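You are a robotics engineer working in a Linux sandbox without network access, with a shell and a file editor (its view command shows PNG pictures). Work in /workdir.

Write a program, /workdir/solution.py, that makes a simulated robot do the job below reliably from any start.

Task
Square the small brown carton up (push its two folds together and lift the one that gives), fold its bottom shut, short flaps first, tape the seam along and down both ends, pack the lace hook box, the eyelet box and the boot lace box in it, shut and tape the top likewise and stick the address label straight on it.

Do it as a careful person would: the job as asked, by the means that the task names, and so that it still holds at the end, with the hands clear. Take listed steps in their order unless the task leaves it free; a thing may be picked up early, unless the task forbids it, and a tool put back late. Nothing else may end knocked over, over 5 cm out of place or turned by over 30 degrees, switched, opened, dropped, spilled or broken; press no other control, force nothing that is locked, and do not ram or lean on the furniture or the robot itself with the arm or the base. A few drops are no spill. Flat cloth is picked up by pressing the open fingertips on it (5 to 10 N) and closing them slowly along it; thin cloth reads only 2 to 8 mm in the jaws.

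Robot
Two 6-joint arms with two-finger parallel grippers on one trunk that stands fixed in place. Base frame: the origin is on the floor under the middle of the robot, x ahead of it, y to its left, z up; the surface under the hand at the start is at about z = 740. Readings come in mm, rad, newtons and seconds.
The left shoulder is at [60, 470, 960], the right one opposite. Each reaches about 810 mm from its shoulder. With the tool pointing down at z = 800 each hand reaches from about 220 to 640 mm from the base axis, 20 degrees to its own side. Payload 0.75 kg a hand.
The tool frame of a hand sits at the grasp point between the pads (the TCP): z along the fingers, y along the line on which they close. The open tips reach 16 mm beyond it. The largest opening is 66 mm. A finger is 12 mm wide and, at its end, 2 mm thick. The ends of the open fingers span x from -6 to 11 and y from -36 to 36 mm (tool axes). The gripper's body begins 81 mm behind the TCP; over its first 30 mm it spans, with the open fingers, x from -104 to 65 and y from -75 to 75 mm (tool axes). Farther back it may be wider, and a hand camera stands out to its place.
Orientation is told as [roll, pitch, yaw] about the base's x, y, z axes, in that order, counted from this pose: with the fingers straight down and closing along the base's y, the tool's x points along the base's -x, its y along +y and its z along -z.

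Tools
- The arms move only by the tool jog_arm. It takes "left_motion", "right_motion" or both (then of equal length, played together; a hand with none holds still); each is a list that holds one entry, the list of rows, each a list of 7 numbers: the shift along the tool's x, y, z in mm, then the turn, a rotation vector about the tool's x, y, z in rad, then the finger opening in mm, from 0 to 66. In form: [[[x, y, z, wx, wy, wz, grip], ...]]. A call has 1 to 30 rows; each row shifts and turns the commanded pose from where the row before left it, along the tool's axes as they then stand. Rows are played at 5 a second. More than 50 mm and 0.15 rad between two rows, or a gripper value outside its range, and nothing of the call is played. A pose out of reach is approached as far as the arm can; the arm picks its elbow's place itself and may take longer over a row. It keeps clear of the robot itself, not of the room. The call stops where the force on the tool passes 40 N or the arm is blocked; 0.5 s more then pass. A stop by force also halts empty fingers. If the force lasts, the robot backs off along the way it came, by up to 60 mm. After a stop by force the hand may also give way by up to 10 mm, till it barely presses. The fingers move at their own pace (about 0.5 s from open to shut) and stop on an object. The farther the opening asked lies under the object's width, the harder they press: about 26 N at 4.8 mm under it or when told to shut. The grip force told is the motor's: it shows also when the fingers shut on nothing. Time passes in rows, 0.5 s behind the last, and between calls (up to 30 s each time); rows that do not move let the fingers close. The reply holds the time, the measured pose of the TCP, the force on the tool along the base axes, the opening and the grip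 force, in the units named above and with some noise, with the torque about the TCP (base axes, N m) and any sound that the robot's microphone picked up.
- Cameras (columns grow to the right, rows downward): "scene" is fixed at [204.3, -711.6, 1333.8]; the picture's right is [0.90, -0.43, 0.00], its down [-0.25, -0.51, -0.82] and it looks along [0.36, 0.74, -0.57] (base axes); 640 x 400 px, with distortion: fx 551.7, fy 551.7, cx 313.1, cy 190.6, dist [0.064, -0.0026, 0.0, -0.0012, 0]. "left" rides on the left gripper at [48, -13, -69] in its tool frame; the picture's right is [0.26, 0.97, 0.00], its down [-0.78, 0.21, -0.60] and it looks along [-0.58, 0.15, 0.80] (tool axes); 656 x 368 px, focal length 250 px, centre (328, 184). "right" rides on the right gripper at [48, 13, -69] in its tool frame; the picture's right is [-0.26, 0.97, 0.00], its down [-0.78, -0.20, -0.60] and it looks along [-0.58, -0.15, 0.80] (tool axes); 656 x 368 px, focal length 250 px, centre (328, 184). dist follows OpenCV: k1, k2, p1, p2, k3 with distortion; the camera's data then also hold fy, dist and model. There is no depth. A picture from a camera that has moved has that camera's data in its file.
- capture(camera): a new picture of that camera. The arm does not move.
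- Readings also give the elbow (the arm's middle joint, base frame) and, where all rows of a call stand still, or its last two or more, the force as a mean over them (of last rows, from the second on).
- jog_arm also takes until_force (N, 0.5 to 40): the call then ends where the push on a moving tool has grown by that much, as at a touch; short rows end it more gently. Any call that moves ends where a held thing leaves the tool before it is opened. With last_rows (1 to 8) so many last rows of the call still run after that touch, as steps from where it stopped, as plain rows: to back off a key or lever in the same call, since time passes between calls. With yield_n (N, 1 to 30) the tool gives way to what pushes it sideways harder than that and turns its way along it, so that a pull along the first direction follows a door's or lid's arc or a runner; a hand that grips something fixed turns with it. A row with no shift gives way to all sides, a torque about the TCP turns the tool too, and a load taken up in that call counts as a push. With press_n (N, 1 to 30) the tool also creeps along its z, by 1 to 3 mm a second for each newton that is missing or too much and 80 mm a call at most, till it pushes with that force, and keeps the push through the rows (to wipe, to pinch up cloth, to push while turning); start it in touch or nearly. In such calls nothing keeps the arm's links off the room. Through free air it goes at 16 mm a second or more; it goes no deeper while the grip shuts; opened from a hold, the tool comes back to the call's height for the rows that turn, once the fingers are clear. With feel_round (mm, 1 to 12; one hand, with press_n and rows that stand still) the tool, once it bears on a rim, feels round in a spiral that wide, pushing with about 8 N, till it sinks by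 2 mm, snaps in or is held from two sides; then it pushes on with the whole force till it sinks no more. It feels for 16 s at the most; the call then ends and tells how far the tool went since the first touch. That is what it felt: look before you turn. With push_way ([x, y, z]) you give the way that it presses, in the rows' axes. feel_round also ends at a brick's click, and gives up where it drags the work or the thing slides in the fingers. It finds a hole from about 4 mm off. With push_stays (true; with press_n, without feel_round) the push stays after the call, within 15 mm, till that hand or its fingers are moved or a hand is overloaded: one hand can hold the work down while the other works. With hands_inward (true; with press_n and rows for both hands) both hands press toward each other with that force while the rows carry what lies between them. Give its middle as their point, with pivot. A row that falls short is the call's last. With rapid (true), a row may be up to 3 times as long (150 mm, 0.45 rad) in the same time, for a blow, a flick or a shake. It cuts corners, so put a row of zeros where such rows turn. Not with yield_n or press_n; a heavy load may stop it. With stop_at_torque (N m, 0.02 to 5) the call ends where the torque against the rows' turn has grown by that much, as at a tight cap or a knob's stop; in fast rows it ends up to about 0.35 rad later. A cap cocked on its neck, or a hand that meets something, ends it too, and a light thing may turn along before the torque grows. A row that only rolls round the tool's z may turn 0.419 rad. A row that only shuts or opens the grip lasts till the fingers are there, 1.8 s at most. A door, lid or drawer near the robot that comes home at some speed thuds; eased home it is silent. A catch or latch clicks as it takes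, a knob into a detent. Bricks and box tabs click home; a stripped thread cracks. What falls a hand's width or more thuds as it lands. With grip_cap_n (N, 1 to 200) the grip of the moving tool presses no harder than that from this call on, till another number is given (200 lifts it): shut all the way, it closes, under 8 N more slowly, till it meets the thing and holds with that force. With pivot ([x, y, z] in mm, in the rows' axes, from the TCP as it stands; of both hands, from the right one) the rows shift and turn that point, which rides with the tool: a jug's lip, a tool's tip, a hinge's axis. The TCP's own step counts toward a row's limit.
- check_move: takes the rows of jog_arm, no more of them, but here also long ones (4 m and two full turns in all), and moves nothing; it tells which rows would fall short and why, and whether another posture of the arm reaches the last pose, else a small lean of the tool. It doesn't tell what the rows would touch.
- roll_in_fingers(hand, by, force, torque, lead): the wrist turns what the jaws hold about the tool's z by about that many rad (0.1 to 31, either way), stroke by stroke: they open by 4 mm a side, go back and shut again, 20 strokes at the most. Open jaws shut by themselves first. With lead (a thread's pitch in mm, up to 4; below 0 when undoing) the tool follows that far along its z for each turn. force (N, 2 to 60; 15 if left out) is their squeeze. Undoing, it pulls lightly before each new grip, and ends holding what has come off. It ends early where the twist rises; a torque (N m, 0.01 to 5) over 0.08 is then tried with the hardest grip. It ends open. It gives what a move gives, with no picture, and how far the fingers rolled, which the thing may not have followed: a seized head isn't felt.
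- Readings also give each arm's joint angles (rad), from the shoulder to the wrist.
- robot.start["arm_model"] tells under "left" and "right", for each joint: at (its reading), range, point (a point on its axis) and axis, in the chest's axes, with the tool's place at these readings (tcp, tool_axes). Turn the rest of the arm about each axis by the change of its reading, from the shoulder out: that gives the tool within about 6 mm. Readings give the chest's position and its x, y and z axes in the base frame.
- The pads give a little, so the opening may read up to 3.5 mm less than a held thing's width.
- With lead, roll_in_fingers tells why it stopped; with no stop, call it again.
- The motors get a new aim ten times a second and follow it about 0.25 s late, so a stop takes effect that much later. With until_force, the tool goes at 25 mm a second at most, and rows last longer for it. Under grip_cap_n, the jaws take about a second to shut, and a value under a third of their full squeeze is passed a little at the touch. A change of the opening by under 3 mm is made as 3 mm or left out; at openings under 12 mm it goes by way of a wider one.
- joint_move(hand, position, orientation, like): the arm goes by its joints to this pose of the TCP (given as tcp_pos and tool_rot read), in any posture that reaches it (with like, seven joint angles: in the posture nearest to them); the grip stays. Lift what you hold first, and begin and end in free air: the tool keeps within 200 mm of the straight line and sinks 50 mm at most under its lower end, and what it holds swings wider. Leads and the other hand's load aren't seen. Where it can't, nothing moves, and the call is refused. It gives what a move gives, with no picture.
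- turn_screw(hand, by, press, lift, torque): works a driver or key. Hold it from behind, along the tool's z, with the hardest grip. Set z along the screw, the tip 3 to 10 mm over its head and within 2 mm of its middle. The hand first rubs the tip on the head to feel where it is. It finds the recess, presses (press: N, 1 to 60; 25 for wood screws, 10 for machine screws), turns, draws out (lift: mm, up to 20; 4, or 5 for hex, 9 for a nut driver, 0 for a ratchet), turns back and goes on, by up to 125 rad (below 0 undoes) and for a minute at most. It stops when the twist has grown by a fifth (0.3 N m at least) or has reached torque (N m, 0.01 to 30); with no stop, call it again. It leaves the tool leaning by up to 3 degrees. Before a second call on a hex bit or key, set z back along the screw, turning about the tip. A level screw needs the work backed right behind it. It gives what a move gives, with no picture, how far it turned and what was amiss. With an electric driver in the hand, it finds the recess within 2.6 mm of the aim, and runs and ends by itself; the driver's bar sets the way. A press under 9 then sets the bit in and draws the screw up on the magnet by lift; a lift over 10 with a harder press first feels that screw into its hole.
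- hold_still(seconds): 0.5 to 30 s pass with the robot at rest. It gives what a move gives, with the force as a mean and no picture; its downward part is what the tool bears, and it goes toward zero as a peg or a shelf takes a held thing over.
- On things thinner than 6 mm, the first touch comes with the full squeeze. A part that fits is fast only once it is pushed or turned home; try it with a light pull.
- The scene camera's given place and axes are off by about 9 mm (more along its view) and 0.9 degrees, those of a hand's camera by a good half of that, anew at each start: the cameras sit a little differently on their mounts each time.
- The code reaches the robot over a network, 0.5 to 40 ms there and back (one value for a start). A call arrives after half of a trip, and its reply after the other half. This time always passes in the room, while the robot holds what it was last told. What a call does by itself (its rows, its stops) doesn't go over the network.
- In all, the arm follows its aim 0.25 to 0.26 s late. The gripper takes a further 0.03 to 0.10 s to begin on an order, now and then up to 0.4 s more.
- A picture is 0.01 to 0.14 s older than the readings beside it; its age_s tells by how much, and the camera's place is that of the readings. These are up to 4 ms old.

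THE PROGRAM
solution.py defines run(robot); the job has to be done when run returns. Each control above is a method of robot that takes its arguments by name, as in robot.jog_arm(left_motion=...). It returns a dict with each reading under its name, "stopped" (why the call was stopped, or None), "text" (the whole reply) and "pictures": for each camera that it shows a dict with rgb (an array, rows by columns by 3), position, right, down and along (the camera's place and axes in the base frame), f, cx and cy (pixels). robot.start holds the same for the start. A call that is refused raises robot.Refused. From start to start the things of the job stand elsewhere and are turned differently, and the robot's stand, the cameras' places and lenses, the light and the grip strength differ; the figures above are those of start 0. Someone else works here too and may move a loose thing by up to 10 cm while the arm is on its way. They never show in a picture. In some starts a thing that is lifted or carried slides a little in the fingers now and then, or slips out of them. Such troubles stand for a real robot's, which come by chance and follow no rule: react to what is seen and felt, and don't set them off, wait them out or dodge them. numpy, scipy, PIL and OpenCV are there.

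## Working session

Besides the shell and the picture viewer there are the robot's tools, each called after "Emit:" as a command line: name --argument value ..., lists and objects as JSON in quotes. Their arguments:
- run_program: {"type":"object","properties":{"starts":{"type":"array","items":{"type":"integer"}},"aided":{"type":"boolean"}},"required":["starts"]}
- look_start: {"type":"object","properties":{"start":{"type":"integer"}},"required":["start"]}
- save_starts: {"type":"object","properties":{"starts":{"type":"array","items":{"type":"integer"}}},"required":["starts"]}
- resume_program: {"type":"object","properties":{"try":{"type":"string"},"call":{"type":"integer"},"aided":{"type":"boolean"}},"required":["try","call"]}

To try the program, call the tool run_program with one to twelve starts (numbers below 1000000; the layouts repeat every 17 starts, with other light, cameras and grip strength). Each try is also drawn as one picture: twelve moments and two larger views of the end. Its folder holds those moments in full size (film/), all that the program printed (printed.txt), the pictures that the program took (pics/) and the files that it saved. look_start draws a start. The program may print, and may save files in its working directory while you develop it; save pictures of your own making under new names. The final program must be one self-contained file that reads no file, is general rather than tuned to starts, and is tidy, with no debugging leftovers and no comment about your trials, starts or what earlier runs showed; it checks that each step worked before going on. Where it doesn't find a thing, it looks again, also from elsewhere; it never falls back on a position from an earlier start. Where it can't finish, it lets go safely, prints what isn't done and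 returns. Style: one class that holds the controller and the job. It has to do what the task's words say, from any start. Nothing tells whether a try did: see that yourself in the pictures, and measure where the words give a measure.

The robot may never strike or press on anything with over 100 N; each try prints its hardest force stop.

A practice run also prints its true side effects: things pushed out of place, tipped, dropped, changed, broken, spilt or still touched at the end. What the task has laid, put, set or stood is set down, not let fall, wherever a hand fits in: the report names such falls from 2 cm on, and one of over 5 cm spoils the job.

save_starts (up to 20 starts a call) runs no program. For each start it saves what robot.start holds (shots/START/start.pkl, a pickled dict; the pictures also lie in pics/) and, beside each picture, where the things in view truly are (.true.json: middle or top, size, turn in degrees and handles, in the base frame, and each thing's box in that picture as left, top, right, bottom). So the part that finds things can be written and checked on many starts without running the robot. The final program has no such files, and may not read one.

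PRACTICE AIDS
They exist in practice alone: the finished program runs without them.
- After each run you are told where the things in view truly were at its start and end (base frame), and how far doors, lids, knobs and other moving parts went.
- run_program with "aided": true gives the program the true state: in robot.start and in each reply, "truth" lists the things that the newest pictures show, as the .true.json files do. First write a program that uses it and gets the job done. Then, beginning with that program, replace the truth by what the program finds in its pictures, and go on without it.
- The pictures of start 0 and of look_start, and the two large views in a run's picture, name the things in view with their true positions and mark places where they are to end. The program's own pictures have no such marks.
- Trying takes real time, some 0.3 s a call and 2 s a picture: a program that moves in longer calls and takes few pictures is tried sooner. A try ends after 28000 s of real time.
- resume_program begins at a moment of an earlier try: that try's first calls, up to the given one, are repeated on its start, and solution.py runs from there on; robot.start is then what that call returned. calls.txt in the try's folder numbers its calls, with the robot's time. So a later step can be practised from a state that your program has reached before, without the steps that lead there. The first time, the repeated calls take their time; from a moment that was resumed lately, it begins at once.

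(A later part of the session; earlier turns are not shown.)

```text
truly, at the start (base frame, mm): small brown carton middle [405.0, -157.0, 742.0], turned -93.0 degrees; lace hook box middle [316.0, 203.0, 766.0], turned -86.0 degrees; small brown carton inside top [361.0, -155.0, 813.0], turned -93.0 degrees; eyelet box middle [321.0, 117.0, 765.0], turned -86.0 degrees; boot lace box middle [327.0, 33.0, 764.0], turned -86.0 degrees; address label middle [461.0, 171.0, 815.0], turned -101.0 degrees; small brown carton back bottom flap middle [312.0, -292.0, 751.0], turned to 0.0 degrees (shut 90.0, open 0.0); small brown carton back wall middle [398.0, -297.0, 751.0], turned to 178.0 degrees (shut 90.0, open 0.0); small brown carton front bottom flap middle [319.0, -152.0, 742.0], turned to 0.0 degrees (shut 90.0, open 0.0); goods board middle [321.0, 119.0, 744.0], turned -86.0 degrees; small brown carton left bottom flap middle [325.0, -122.0, 748.0], turned to 0.0 degrees (shut 90.0, open 0.0); small brown carton left wall middle [407.0, -127.0, 748.0], turned to 2.0 degrees (shut 90.0, open 0.0); label feeder middle [486.0, 167.0, 777.0], turned -101.0 degrees; small brown carton back top flap middle [484.0, -301.0, 751.0], turned to 0.0 degrees (shut 90.0, open 0.0); small brown carton front top flap middle [492.0, -162.0, 742.0], turned to 0.0 degrees (shut 90.0, open 0.0); small brown carton left top flap middle [489.0, -131.0, 748.0], turned to 0.0 degrees (shut 90.0, open 0.0)
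truly, at the end (base frame, mm): small brown carton middle [319.0, -146.0, 792.0], turned 52.0 degrees; address label middle [370.0, -183.0, 845.0], turned 143.0 degrees; small brown carton left top flap middle [335.0, -241.0, 838.0], turned to 92.0 degrees (shut 90.0, open 0.0); small brown carton back top flap middle [406.0, -211.0, 843.0], turned to 90.4 degrees (shut 90.0, open 0.0); red tape gun middle [480.0, -560.0, 769.0], turned -20.0 degrees; edge fence middle [493.0, 552.0, 769.0], turned -180.0 degrees; small brown carton left wall middle [314.0, -269.0, 792.0], turned to 88.9 degrees (shut 90.0, open 0.0); small brown carton front top flap middle [347.0, -168.0, 843.0], turned to 90.5 degrees (shut 90.0, open 0.0); plate board middle [493.0, 618.0, 750.0], turned -90.0 degrees; small brown carton right top flap middle [418.0, -138.0, 838.0], turned to 91.2 degrees (shut 90.0, open 0.0)
truly, parts that move: small brown carton back bottom flap turns from 90 (shut) to 0 (open) degrees: 0 at the start, -18.9 to 90.8 on the way, 90 at the end; small brown carton back wall turns from 90 (shut) to 0 (open) degrees: 178 at the start, 45 to 178 on the way, 91.1 at the end; small brown carton front bottom flap turns from 90 (shut) to 0 (open) degrees: 0 at the start, 0 to 90.9 on the way, 90.4 at the end; small brown carton left bottom flap turns from 90 (shut) to 0 (open) degrees: 0 at the start, 0 to 157 on the way, 89.7 at the end; small brown carton left wall turns from 90 (shut) to 0 (open) degrees: 2 at the start, 2 to 135 on the way, 88.9 at the end; small brown carton back top flap turns from 90 (shut) to 0 (open) degrees: 0 at the start, -1.7 to 90.6 on the way, 90.4 at the end; small brown carton front top flap turns from 90 (shut) to 0 (open) degrees: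 0 at the start, 0 to 90.5 on the way, 90.5 at the end; small brown carton left top flap turns from 90 (shut) to 0 (open) degrees: 0 at the start, 0 to 156.9 on the way, 92 at the end

start 142: the program ran to its end; ended at 949 s after 449 calls; force stops 0; side effects: none; picture: runs/093_start142/film.png
truly, at the start (base frame, mm): small brown carton middle [361.0, -193.0, 742.0], turned -65.0 degrees; lace hook box middle [379.0, 367.0, 766.0], turned -85.0 degrees; small brown carton inside top [320.0, -212.0, 813.0], turned -65.0 degrees; eyelet box middle [386.0, 280.0, 765.0], turned -85.0 degrees; boot lace box middle [393.0, 196.0, 764.0], turned -85.0 degrees; address label middle [534.0, 168.0, 815.0], turned -88.0 degrees; goods board middle [386.0, 282.0, 744.0], turned -85.0 degrees; label feeder middle [560.0, 169.0, 777.0], turned -88.0 degrees; small brown carton left bottom flap middle [273.0, -201.0, 748.0], turned to 0.0 degrees (shut 90.0, open 0.0); small brown carton left wall middle [348.0, -166.0, 748.0], turned to 2.0 degrees (shut 90.0, open 0.0); small brown carton front bottom flap middle [282.0, -230.0, 742.0], turned to 0.0 degrees (shut 90.0, open 0.0); small brown carton left top flap middle [423.0, -131.0, 748.0], turned to 0.0 degrees (shut 90.0, open 0.0); small brown carton front top flap middle [439.0, -157.0, 742.0], turned to 0.0 degrees (shut 90.0, open 0.0); polishing cloth middle [721.0, 238.0, 761.0], its own corners [[674.0, 194.0, 745.0], [721.0, 148.0, 745.0], [779.0, 283.0, 745.0], [659.0, 252.0, 752.0]], 22% lying open; rag tray middle [723.0, 215.0, 757.0], turned -90.0 degrees; small brown carton back bottom flap middle [341.0, -357.0, 751.0], turned to 0.0 degrees (shut 90.0, open 0.0)
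truly, at the end (base frame, mm): small brown carton middle [340.0, -114.0, 861.0], turned -140.0 degrees; small brown carton inside top [386.0, -169.0, 906.0], turned -140.0 degrees; eyelet box middle [386.0, 280.0, 765.0], turned -85.0 degrees; boot lace box middle [393.0, 196.0, 764.0], turned -85.0 degrees; address label middle [534.0, 168.0, 815.0], turned -88.0 degrees; small brown carton right wall middle [307.0, -235.0, 861.0], turned to 88.6 degrees (shut 90.0, open 0.0); small brown carton right bottom flap middle [334.0, -213.0, 906.0], turned to 94.0 degrees (shut 90.0, open 0.0); red tape gun middle [363.0, -511.0, 769.0], turned 6.0 degrees; small brown carton back bottom flap middle [407.0, -199.0, 912.0], turned to 90.5 degrees (shut 90.0, open 0.0); small brown carton back wall middle [430.0, -226.0, 861.0], turned to 91.4 degrees (shut 90.0, open 0.0); small brown carton right top flap middle [307.0, -235.0, 779.0], turned to -0.0 degrees (shut 90.0, open 0.0); small brown carton front bottom flap middle [363.0, -141.0, 912.0], turned to 90.6 degrees (shut 90.0, open 0.0); edge fence middle [543.0, 602.0, 769.0], turned -180.0 degrees; goods board middle [386.0, 282.0, 744.0], turned -85.0 degrees; small brown carton back top flap middle [430.0, -226.0, 775.0], turned to -0.2 degrees (shut 90.0, open 0.0); small brown carton left bottom flap middle [435.0, -127.0, 905.0], turned to 94.8 degrees (shut 90.0, open 0.0)
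truly, parts that move: small brown carton left bottom flap turns from 90 (shut) to 0 (open) degrees: 0 at the start, 0 to 152.6 on the way, 94.8 at the end; small brown carton left wall turns from 90 (shut) to 0 (open) degrees: 2 at the start, 2 to 135 on the way, 88.6 at the end; small brown carton front bottom flap turns from 90 (shut) to 0 (open) degrees: 0 at the start, 0 to 90.6 on the way, 90.6 at the end; small brown carton left top flap turns from 90 (shut) to 0 (open) degrees: 0 at the start, 0 to 0 on the way, -0 at the end; small brown carton front top flap turns from 90 (shut) to 0 (open) degrees: 0 at the start, 0 to 6 on the way, 2 at the end; small brown carton back bottom flap turns from 90 (shut) to 0 (open) degrees: 0 at the start, -16.3 to 90.8 on the way, 90.5 at the end; small brown carton back wall turns from 90 (shut) to 0 (open) degrees: 178 at the start, 45 to 178 on the way, 91.4 at the end; small brown carton right bottom flap turns from 90 (shut) to 0 (open) degrees: -0 at the start, -0 to 154.9 on the way, 94 at the end
Trouble in tape1: the move was stopped (stopped in row 17 (right hand): the held thing left the tool; the commanded pose is now the measured one).
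Trouble in tape1: there is no room for the right hand.
Trouble in tape1: the move was stopped (out of reach).
Trouble in tape1: the move was stopped (out of reach).

start 143: the program ran to its end; ended at 1438 s after 741 calls; force stops 0; side effects: none; picture: runs/093_start143/film.png
truly, at the start (base frame, mm): small brown carton middle [440.0, -61.0, 742.0], turned -93.0 degrees; lace hook box middle [322.0, 318.0, 766.0], turned -87.0 degrees; small brown carton inside top [395.0, -58.0, 813.0], turned -93.0 degrees; eyelet box middle [327.0, 231.0, 765.0], turned -87.0 degrees; boot lace box middle [331.0, 147.0, 764.0], turned -87.0 degrees; address label middle [522.0, 281.0, 815.0], turned -90.0 degrees; goods board middle [327.0, 233.0, 744.0], turned -87.0 degrees; small brown carton left bottom flap middle [359.0, -26.0, 748.0], turned to 0.0 degrees (shut 90.0, open 0.0); small brown carton front bottom flap middle [353.0, -56.0, 742.0], turned to 0.0 degrees (shut 90.0, open 0.0); label feeder middle [548.0, 282.0, 777.0], turned -90.0 degrees; small brown carton back bottom flap middle [346.0, -196.0, 751.0], turned to 0.0 degrees (shut 90.0, open 0.0); small brown carton left wall middle [441.0, -31.0, 748.0], turned to 2.0 degrees (shut 90.0, open 0.0); small brown carton right bottom flap middle [348.0, -226.0, 744.0], turned to -0.0 degrees (shut 90.0, open 0.0); small brown carton back wall middle [432.0, -200.0, 751.0], turned to 178.0 degrees (shut 90.0, open 0.0); small brown carton right wall middle [430.0, -231.0, 744.0], turned to 2.0 degrees (shut 90.0, open 0.0); small brown carton left top flap middle [524.0, -35.0, 748.0], turned to 0.0 degrees (shut 90.0, open 0.0)
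truly, at the end (base frame, mm): small brown carton middle [406.0, -36.0, 742.0], turned -87.0 degrees; lace hook box middle [322.0, 318.0, 766.0], turned -87.0 degrees; small brown carton inside top [362.0, -38.0, 813.0], turned -87.0 degrees; eyelet box middle [327.0, 231.0, 765.0], turned -87.0 degrees; boot lace box middle [331.0, 148.0, 764.0], turned -87.0 degrees; address label middle [522.0, 281.0, 815.0], turned -90.0 degrees; label feeder middle [548.0, 282.0, 777.0], turned -90.0 degrees; edge fence middle [543.0, 652.0, 769.0], turned -180.0 degrees; orange t-shirt middle [456.0, -798.0, 784.0], its own corners (two of the hem, then the upper outer ends) [[550.0, -789.0, 744.0], [446.0, -817.0, 742.0], [537.0, -669.0, 752.0], [525.0, -857.0, 741.0]], the middle of its top edge [346.0, -765.0, 744.0], 12% lying open; goods board middle [327.0, 233.0, 744.0], turned -87.0 degrees
truly, parts that move: small brown carton left bottom flap turns from 90 (shut) to 0 (open) degrees: 0 at the start, -0.3 to 0 on the way, -0.2 at the end; small brown carton front bottom flap turns from 90 (shut) to 0 (open) degrees: 0 at the start, 0 to 0.9 on the way, 0.5 at the end; small brown carton back bottom flap turns from 90 (shut) to 0 (open) degrees: 0 at the start, 0 to 0 on the way, 0 at the end; small brown carton left wall turns from 90 (shut) to 0 (open) degrees: 2 at the start, 2 to 29 on the way, 7.1 at the end; small brown carton right bottom flap turns from 90 (shut) to 0 (open) degrees: -0 at the start, -0.2 to 0.6 on the way, 0.4 at the end; small brown carton back wall turns from 90 (shut) to 0 (open) degrees: 178 at the start, 151 to 178 on the way, 172.9 at the end; small brown carton right wall turns from 90 (shut) to 0 (open) degrees: 2 at the start, 2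 to 29 on the way, 7.1 at the end; small brown carton left top flap turns from 90 (shut) to 0 (open) degrees: 0 at the start, 0 to 0.2 on the way, 0 at the end
Trouble in square: the carton does not open square.
Trouble in square: the carton does not open square.
Trouble in square: there is no room for the left hand.
Trouble in square: there is no room for the left hand.

start 146: the program ran to its end; ended at 1464 s after 739 calls; force stops 1, the hardest at 48 N; side effects: none; picture: runs/093_start146/film.png
truly, at the start (base frame, mm): small brown carton middle [380.0, -165.0, 742.0], turned -114.0 degrees; lace hook box middle [329.0, 197.0, 766.0], turned -91.0 degrees; small brown carton inside top [340.0, -146.0, 813.0], turned -114.0 degrees; eyelet box middle [328.0, 110.0, 765.0], turned -91.0 degrees; boot lace box middle [327.0, 26.0, 764.0], turned -91.0 degrees; address label middle [464.0, 196.0, 815.0], turned -79.0 degrees; small brown carton left bottom flap middle [317.0, -104.0, 748.0], turned to 0.0 degrees (shut 90.0, open 0.0); small brown carton front bottom flap middle [301.0, -130.0, 742.0], turned to 0.0 degrees (shut 90.0, open 0.0); small brown carton left wall middle [393.0, -137.0, 748.0], turned to 2.0 degrees (shut 90.0, open 0.0); small brown carton back bottom flap middle [245.0, -257.0, 751.0], turned to 0.0 degrees (shut 90.0, open 0.0); goods board middle [328.0, 112.0, 744.0], turned -91.0 degrees; small brown carton left top flap middle [468.0, -170.0, 748.0], turned to 0.0 degrees (shut 90.0, open 0.0); small brown carton back wall middle [324.0, -292.0, 751.0], turned to 178.0 degrees (shut 90.0, open 0.0); small brown carton front top flap middle [459.0, -200.0, 742.0], turned to 0.0 degrees (shut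 90.0, open 0.0); label feeder middle [490.0, 201.0, 777.0], turned -79.0 degrees; small brown carton back top flap middle [403.0, -327.0, 751.0], turned to 0.0 degrees (shut 90.0, open 0.0)
truly, at the end (base frame, mm): small brown carton middle [304.0, -153.0, 792.0], turned 49.0 degrees; address label middle [357.0, -193.0, 845.0], turned 140.0 degrees; small brown carton left top flap middle [316.0, -247.0, 838.0], turned to 92.6 degrees (shut 90.0, open 0.0); small brown carton back top flap middle [390.0, -219.0, 843.0], turned to 90.2 degrees (shut 90.0, open 0.0); edge fence middle [493.0, 602.0, 769.0], turned -180.0 degrees; red tape gun middle [535.0, -524.0, 769.0], turned -26.0 degrees; small brown carton front top flap middle [332.0, -176.0, 843.0], turned to 90.4 degrees (shut 90.0, open 0.0); striker plate middle [493.0, 664.0, 765.0], turned -180.0 degrees; small brown carton right top flap middle [405.0, -148.0, 839.0], turned to 90.7 degrees (shut 90.0, open 0.0); plate board middle [493.0, 668.0, 750.0], turned -90.0 degrees; label feeder middle [490.0, 201.0, 777.0], turned -79.0 degrees
truly, parts that move: small brown carton left bottom flap turns from 90 (shut) to 0 (open) degrees: 0 at the start, 0 to 153 on the way, 89.7 at the end; small brown carton front bottom flap turns from 90 (shut) to 0 (open) degrees: 0 at the start, 0 to 90.5 on the way, 90 at the end; small brown carton left wall turns from 90 (shut) to 0 (open) degrees: 2 at the start, 2 to 135 on the way, 87.5 at the end; small brown carton back bottom flap turns from 90 (shut) to 0 (open) degrees: 0 at the start, -17.7 to 90.5 on the way, 90 at the end; small brown carton left top flap turns from 90 (shut) to 0 (open) degrees: 0 at the start, 0 to 152.9 on the way, 92.6 at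 the end; small brown carton back wall turns from 90 (shut) to 0 (open) degrees: 178 at the start, 45 to 178 on the way, 92.5 at the end; small brown carton front top flap turns from 90 (shut) to 0 (open) degrees: 0 at the start, 0 to 90.5 on the way, 90.4 at the end; small brown carton back top flap turns from 90 (shut) to 0 (open) degrees: 0 at the start, -2 to 90.4 on the way, 90.2 at the end
Trouble in square: the move was stopped (stopped in row 5 (right hand): the force on the tool passed its limit at 48 N (the readings are from after the stop); the commanded pose is now the measured one).

start 147: the program ran to its end; ended at 1916 s after 877 calls; force stops 0; side effects: none; picture: runs/093_start147/film.png
truly, at the start (base frame, mm): small brown carton middle [418.0, -100.0, 742.0], turned -90.0 degrees; lace hook box middle [369.0, 117.0, 766.0], turned 87.0 degrees; small brown carton inside top [373.0, -100.0, 813.0], turned -90.0 degrees; eyelet box middle [374.0, 204.0, 765.0], turned 86.0 degrees; boot lace box middle [379.0, 288.0, 764.0], turned 86.0 degrees; address label middle [522.0, 220.0, 815.0], turned -90.0 degrees; goods board middle [374.0, 202.0, 744.0], turned 87.0 degrees; small brown carton left bottom flap middle [336.0, -70.0, 748.0], turned to 0.0 degrees (shut 90.0, open 0.0); small brown carton front bottom flap middle [332.0, -100.0, 742.0], turned to 0.0 degrees (shut 90.0, open 0.0); small brown carton left wall middle [418.0, -70.0, 748.0], turned to 2.0 degrees (shut 90.0, open 0.0); label feeder middle [548.0, 220.0, 777.0], turned -90.0 degrees; small brown carton back bottom flap middle [332.0, -240.0, 751.0], turned to 0.0 degrees (shut 90.0, open 0.0); small brown carton back wall middle [418.0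, -240.0, 751.0], turned to 178.0 degrees (shut 90.0, open 0.0); small brown carton left top flap middle [500.0, -70.0, 748.0], turned to 0.0 degrees (shut 90.0, open 0.0); small brown carton right bottom flap middle [336.0, -270.0, 744.0], turned to -0.0 degrees (shut 90.0, open 0.0); small brown carton front top flap middle [504.0, -100.0, 742.0], turned to 0.0 degrees (shut 90.0, open 0.0)
truly, at the end (base frame, mm): small brown carton middle [316.0, -158.0, 792.0], turned 51.0 degrees; address label middle [370.0, -194.0, 845.0], turned 143.0 degrees; orange t-shirt middle [456.0, -798.0, 784.0], its own corners (two of the hem, then the upper outer ends) [[550.0, -789.0, 744.0], [446.0, -817.0, 742.0], [537.0, -669.0, 752.0], [525.0, -857.0, 741.0]], the middle of its top edge [346.0, -765.0, 744.0], 12% lying open; small brown carton left wall middle [309.0, -280.0, 792.0], turned to 87.6 degrees (shut 90.0, open 0.0); edge fence middle [543.0, 652.0, 769.0], turned -180.0 degrees; small brown carton left top flap middle [331.0, -251.0, 839.0], turned to 90.6 degrees (shut 90.0, open 0.0); red tape gun middle [464.0, -438.0, 769.0], turned -11.0 degrees
truly, parts that move: small brown carton left bottom flap turns from 90 (shut) to 0 (open) degrees: 0 at the start, 0 to 153.8 on the way, 89.7 at the end; small brown carton front bottom flap turns from 90 (shut) to 0 (open) degrees: 0 at the start, 0 to 90.5 on the way, 90 at the end; small brown carton left wall turns from 90 (shut) to 0 (open) degrees: 2 at the start, 2 to 135 on the way, 87.6 at the end; small brown carton back bottom flap turns from 90 (shut) to 0 (open) degrees: 0 at the start, -19.7 to 90.5 on the way, 90 at the end; small brown carton back wall turns from 90 (shut) to 0 (open) degrees: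 178 at the start, 45 to 178 on the way, 92.4 at the end; small brown carton left top flap turns from 90 (shut) to 0 (open) degrees: 0 at the start, 0 to 149.6 on the way, 90.6 at the end; small brown carton right bottom flap turns from 90 (shut) to 0 (open) degrees: -0 at the start, -0 to 153.9 on the way, 89.7 at the end; small brown carton front top flap turns from 90 (shut) to 0 (open) degrees: 0 at the start, -0.9 to 90.5 on the way, 90.4 at the end
Trouble in tape1: there is no free way for the right arm.
Trouble in turn: there is no free place for the carton.
Trouble in turn: there is no free place for the carton.
Trouble in turn: there is no free place for the carton.

start 149: the program ran to its end; ended at 1500 s after 752 calls; force stops 0; side effects: none; picture: runs/093_start149/film.png
truly, at the start (base frame, mm): small brown carton middle [395.0, -118.0, 742.0], turned -76.0 degrees; lace hook box middle [342.0, 251.0, 766.0], turned -89.0 degrees; small brown carton inside top [352.0, -129.0, 813.0], turned -76.0 degrees; eyelet box middle [344.0, 164.0, 765.0], turned -89.0 degrees; boot lace box middle [345.0, 80.0, 764.0], turned -89.0 degrees; address label middle [472.0, 234.0, 815.0], turned -94.0 degrees; small brown carton left bottom flap middle [307.0, -109.0, 748.0], turned to 0.0 degrees (shut 90.0, open 0.0); small brown carton front bottom flap middle [311.0, -139.0, 742.0], turned to 0.0 degrees (shut 90.0, open 0.0); small brown carton left wall middle [387.0, -89.0, 748.0], turned to 2.0 degrees (shut 90.0, open 0.0); goods board middle [344.0, 166.0, 744.0], turned -89.0 degrees; small brown carton back bottom flap middle [345.0, -275.0, 751.0], turned to 0.0 degrees (shut 90.0, open 0.0); small brown carton left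 top flap middle [467.0, -69.0, 748.0], turned to 0.0 degrees (shut 90.0, open 0.0); small brown carton front top flap middle [479.0, -97.0, 742.0], turned to 0.0 degrees (shut 90.0, open 0.0); small brown carton back wall middle [429.0, -254.0, 751.0], turned to 178.0 degrees (shut 90.0, open 0.0); label feeder middle [498.0, 232.0, 777.0], turned -94.0 degrees; small brown carton back top flap middle [513.0, -233.0, 751.0], turned to 0.0 degrees (shut 90.0, open 0.0)
truly, at the end (base frame, mm): small brown carton middle [316.0, -142.0, 792.0], turned 49.0 degrees; address label middle [368.0, -181.0, 845.0], turned 141.0 degrees; red tape gun middle [459.0, -487.0, 769.0], turned -1.0 degrees; small brown carton back top flap middle [401.0, -209.0, 843.0], turned to 90.1 degrees (shut 90.0, open 0.0); small brown carton front top flap middle [343.0, -166.0, 843.0], turned to 90.3 degrees (shut 90.0, open 0.0); small brown carton right top flap middle [416.0, -138.0, 839.0], turned to 90.0 degrees (shut 90.0, open 0.0)
truly, parts that move: small brown carton left bottom flap turns from 90 (shut) to 0 (open) degrees: 0 at the start, 0 to 151.3 on the way, 89.7 at the end; small brown carton front bottom flap turns from 90 (shut) to 0 (open) degrees: 0 at the start, -0.3 to 90.4 on the way, 90 at the end; small brown carton left wall turns from 90 (shut) to 0 (open) degrees: 2 at the start, 2 to 135 on the way, 87.8 at the end; small brown carton back bottom flap turns from 90 (shut) to 0 (open) degrees: 0 at the start, -16.3 to 90.5 on the way, 90 at the end; small brown carton left top flap turns from 90 (shut) to 0 (open) degrees: 0 at the start, 0 to 154 on the way, 90 at the end; small brown carton front top flap turns from 90 (shut) to 0 (open) degrees: 0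 at the start, 0 to 90.4 on the way, 90.3 at the end; small brown carton back wall turns from 90 (shut) to 0 (open) degrees: 178 at the start, 45 to 178 on the way, 92.2 at the end; small brown carton back top flap turns from 90 (shut) to 0 (open) degrees: 0 at the start, -1.8 to 90.4 on the way, 90.1 at the end

start 150: the program ran to its end; ended at 1388 s after 727 calls; force stops 0; side effects: none; picture: runs/093_start150/film.png
truly, at the start (base frame, mm): small brown carton middle [426.0, -173.0, 742.0], turned -108.0 degrees; lace hook box middle [329.0, 21.0, 766.0], turned 91.0 degrees; small brown carton inside top [383.0, -159.0, 813.0], turned -108.0 degrees; eyelet box middle [328.0, 108.0, 765.0], turned 91.0 degrees; boot lace box middle [327.0, 192.0, 764.0], turned 91.0 degrees; address label middle [522.0, 158.0, 815.0], turned -82.0 degrees; goods board middle [328.0, 106.0, 744.0], turned 91.0 degrees; label feeder middle [548.0, 162.0, 777.0], turned -82.0 degrees; small brown carton left bottom flap middle [357.0, -119.0, 748.0], turned to 0.0 degrees (shut 90.0, open 0.0); small brown carton left wall middle [435.0, -144.0, 748.0], turned to 2.0 degrees (shut 90.0, open 0.0); small brown carton front bottom flap middle [344.0, -147.0, 742.0], turned to 0.0 degrees (shut 90.0, open 0.0); small brown carton back bottom flap middle [301.0, -280.0, 751.0], turned to 0.0 degrees (shut 90.0, open 0.0); small brown carton back wall middle [383.0, -306.0, 751.0], turned to 178.0 degrees (shut 90.0, open 0.0); small brown carton left top flap middle [513.0, -170.0, 748.0], turned to 0.0 degrees (shut 90.0, open 0.0); small brown carton front top flap middle [508.0, -200.0, 742.0], turned to 0.0 degrees (shut 90.0, open 0.0); small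 brown carton back top flap middle [465.0, -333.0, 751.0], turned to 0.0 degrees (shut 90.0, open 0.0)
truly, at the end (base frame, mm): small brown carton middle [303.0, -158.0, 792.0], turned 51.0 degrees; address label middle [354.0, -200.0, 845.0], turned 141.0 degrees; red tape gun middle [455.0, -525.0, 769.0], turned -6.0 degrees; small brown carton back top flap middle [391.0, -221.0, 843.0], turned to 90.2 degrees (shut 90.0, open 0.0); small brown carton front top flap middle [331.0, -181.0, 843.0], turned to 90.3 degrees (shut 90.0, open 0.0); small brown carton right top flap middle [403.0, -150.0, 839.0], turned to 90.1 degrees (shut 90.0, open 0.0); striker plate middle [543.0, 664.0, 765.0], turned -180.0 degrees; plate board middle [543.0, 668.0, 750.0], turned -90.0 degrees
truly, parts that move: small brown carton left bottom flap turns from 90 (shut) to 0 (open) degrees: 0 at the start, 0 to 153.3 on the way, 89.7 at the end; small brown carton left wall turns from 90 (shut) to 0 (open) degrees: 2 at the start, 2 to 135 on the way, 87.5 at the end; small brown carton front bottom flap turns from 90 (shut) to 0 (open) degrees: 0 at the start, 0 to 90.4 on the way, 90 at the end; small brown carton back bottom flap turns from 90 (shut) to 0 (open) degrees: 0 at the start, -11.3 to 90.4 on the way, 90 at the end; small brown carton back wall turns from 90 (shut) to 0 (open) degrees: 178 at the start, 45 to 178 on the way, 92.5 at the end; small brown carton left top flap turns from 90 (shut) to 0 (open) degrees: 0 at the start, 0 to 142.9 on the way, 90 at the end; small brown carton front top flap turns from 90 (shut) to 0 (open) degrees: 0 at the start, 0 to 90.4 on the way, 90.3 at the end; small brown carton back top flap turns from 90 (shut) to 0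 (open) degrees: 0 at the start, -1.8 to 90.4 on the way, 90.2 at the end

start 151: the program ran to its end; ended at 1762 s after 891 calls; force stops 0; side effects: none; picture: runs/093_start151/film.png
truly, at the start (base frame, mm): small brown carton middle [452.0, -219.0, 742.0], turned -62.0 degrees; lace hook box middle [380.0, 314.0, 766.0], turned -87.0 degrees; small brown carton inside top [413.0, -239.0, 813.0], turned -62.0 degrees; eyelet box middle [385.0, 227.0, 765.0], turned -87.0 degrees; boot lace box middle [389.0, 144.0, 764.0], turned -87.0 degrees; address label middle [533.0, 72.0, 815.0], turned -79.0 degrees; small brown carton back wall middle [517.0, -343.0, 751.0], turned to 178.0 degrees (shut 90.0, open 0.0); small brown carton left wall middle [438.0, -192.0, 748.0], turned to 2.0 degrees (shut 90.0, open 0.0); small brown carton back bottom flap middle [440.0, -383.0, 751.0], turned to 0.0 degrees (shut 90.0, open 0.0); small brown carton front bottom flap middle [376.0, -259.0, 742.0], turned to 0.0 degrees (shut 90.0, open 0.0); small brown carton left bottom flap middle [365.0, -230.0, 748.0], turned to 0.0 degrees (shut 90.0, open 0.0); small brown carton back top flap middle [593.0, -303.0, 751.0], turned to 0.0 degrees (shut 90.0, open 0.0); small brown carton left top flap middle [511.0, -154.0, 748.0], turned to 0.0 degrees (shut 90.0, open 0.0); small brown carton front top flap middle [529.0, -179.0, 742.0], turned to 0.0 degrees (shut 90.0, open 0.0); red tape gun middle [470.0, -547.0, 769.0], turned -18.0 degrees; goods board middle [385.0, 229.0, 744.0], turned -87.0 degrees
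truly, at the end (base frame, mm): small brown carton middle [296.0, -161.0, 792.0], turned 52.0 degrees; address label middle [348.0, -198.0, 845.0], turned 142.0 degrees; small brown carton back top flap middle [383.0, -225.0, 843.0], turned to 90.3 degrees (shut 90.0, open 0.0); red tape gun middle [499.0, -559.0, 769.0], turned -20.0 degrees; small brown carton front top flap middle [324.0, -183.0, 843.0], turned to 90.4 degrees (shut 90.0, open 0.0); small brown carton right top flap middle [395.0, -152.0, 839.0], turned to 90.6 degrees (shut 90.0, open 0.0)
truly, parts that move: small brown carton back wall turns from 90 (shut) to 0 (open) degrees: 178 at the start, 45 to 178 on the way, 91.5 at the end; small brown carton left wall turns from 90 (shut) to 0 (open) degrees: 2 at the start, 2 to 135 on the way, 88.5 at the end; small brown carton back bottom flap turns from 90 (shut) to 0 (open) degrees: 0 at the start, -16.4 to 90.4 on the way, 90 at the end; small brown carton front bottom flap turns from 90 (shut) to 0 (open) degrees: 0 at the start, 0 to 90.4 on the way, 90 at the end; small brown carton left bottom flap turns from 90 (shut) to 0 (open) degrees: 0 at the start, 0 to 149.8 on the way, 89.7 at the end; small brown carton back top flap turns from 90 (shut) to 0 (open) degrees: 0 at the start, -2.1 to 90.7 on the way, 90.3 at the end; small brown carton left top flap turns from 90 (shut) to 0 (open) degrees: 0 at the start, 0 to 152.6 on the way, 91.7 at the end; small brown carton front top flap turns from 90 (shut) to 0 (open) degrees: 0 at the start, -3.6 to 90.5 on the way, 90.4 at the end
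Trouble in tape1: the right arm cannot reach its place.

start 152: the program ran to its end; ended at 1469 s after 723 calls; force stops 0; side effects: none; picture: runs/093_start152/film.png
truly, at the start (base frame, mm): small brown carton middle [407.0, -247.0, 742.0], turned -100.0 degrees; lace hook box middle [366.0, 99.0, 766.0], turned -77.0 degrees; small brown carton inside top [363.0, -239.0, 813.0], turned -100.0 degrees; eyelet box middle [385.0, 14.0, 765.0], turned -77.0 degrees; boot lace box middle [404.0, -68.0, 764.0], turned -77.0 degrees; address label middle [534.0, 87.0, 815.0], turned -91.0 degrees; small brown carton back wall middle [382.0, -384.0, 751.0], turned to 178.0 degrees (shut 90.0, open 0.0); small brown carton left wall middle [412.0, -217.0, 748.0], turned to 2.0 degrees (shut 90.0, open 0.0); small brown carton back bottom flap middle [297.0, -369.0, 751.0], turned to 0.0 degrees (shut 90.0, open 0.0); small brown carton front bottom flap middle [322.0, -231.0, 742.0], turned to 0.0 degrees (shut 90.0, open 0.0); small brown carton left bottom flap middle [331.0, -202.0, 748.0], turned to 0.0 degrees (shut 90.0, open 0.0); small brown carton back top flap middle [467.0, -400.0, 751.0], turned to 0.0 degrees (shut 90.0, open 0.0); small brown carton left top flap middle [493.0, -232.0, 748.0], turned to 0.0 degrees (shut 90.0, open 0.0); small brown carton front top flap middle [492.0, -262.0, 742.0], turned to 0.0 degrees (shut 90.0, open 0.0); goods board middle [385.0, 16.0, 744.0], turned -77.0 degrees; red tape gun middle [452.0, -581.0, 769.0], turned -11.0 degrees
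truly, at the end (base frame, mm): small brown carton middle [349.0, -167.0, 792.0], turned 41.0 degrees; address label middle [404.0, -223.0, 845.0], turned -49.0 degrees; small brown carton back top flap middle [425.0, -244.0, 843.0], turned to 90.3 degrees (shut 90.0, open 0.0); red tape gun middle [484.0, -589.0, 769.0], turned -15.0 degrees; small brown carton front top flap middle [372.0, -194.0, 843.0], turned to 90.4 degrees (shut 90.0, open 0.0); small brown carton right top flap middle [449.0, -176.0, 839.0], turned to 90.1 degrees (shut 90.0, open 0.0)
truly, parts that move: small brown carton back wall turns from 90 (shut) to 0 (open) degrees: 178 at the start, 45 to 178 on the way, 92.7 at the end; small brown carton left wall turns from 90 (shut) to 0 (open) degrees: 2 at the start, 2 to 135 on the way, 87.2 at the end; small brown carton back bottom flap turns from 90 (shut) to 0 (open) degrees: 0 at the start, -17.5 to 90.4 on the way, 90 at the end; small brown carton front bottom flap turns from 90 (shut) to 0 (open) degrees: 0 at the start, 0 to 90.4 on the way, 90 at the end; small brown carton left bottom flap turns from 90 (shut) to 0 (open) degrees: 0 at the start, 0 to 151.5 on the way, 89.7 at the end; small brown carton back top flap turns from 90 (shut) to 0 (open) degrees: 0 at the start, -2 to 90.4 on the way, 90.3 at the end; small brown carton left top flap turns from 90 (shut) to 0 (open) degrees: 0 at the start, 0 to 151.8 on the way, 91.9 at the end; small brown carton front top flap turns from 90 (shut) to 0 (open) degrees: 0 at the start, 0 to 90.4 on the way, 90.4 at the end
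```

```bash
cd /workdir; wc -l src/*.py
```

```text
   331 src/10_head.py
   337 src/20_motion.py
   212 src/30_vision.py
   132 src/40_survey.py
   262 src/50_square.py
   384 src/60_shut.py
   209 src/70_pack.py
    57 src/80_job.py
     4 src/90_run.py
  1928 total
```

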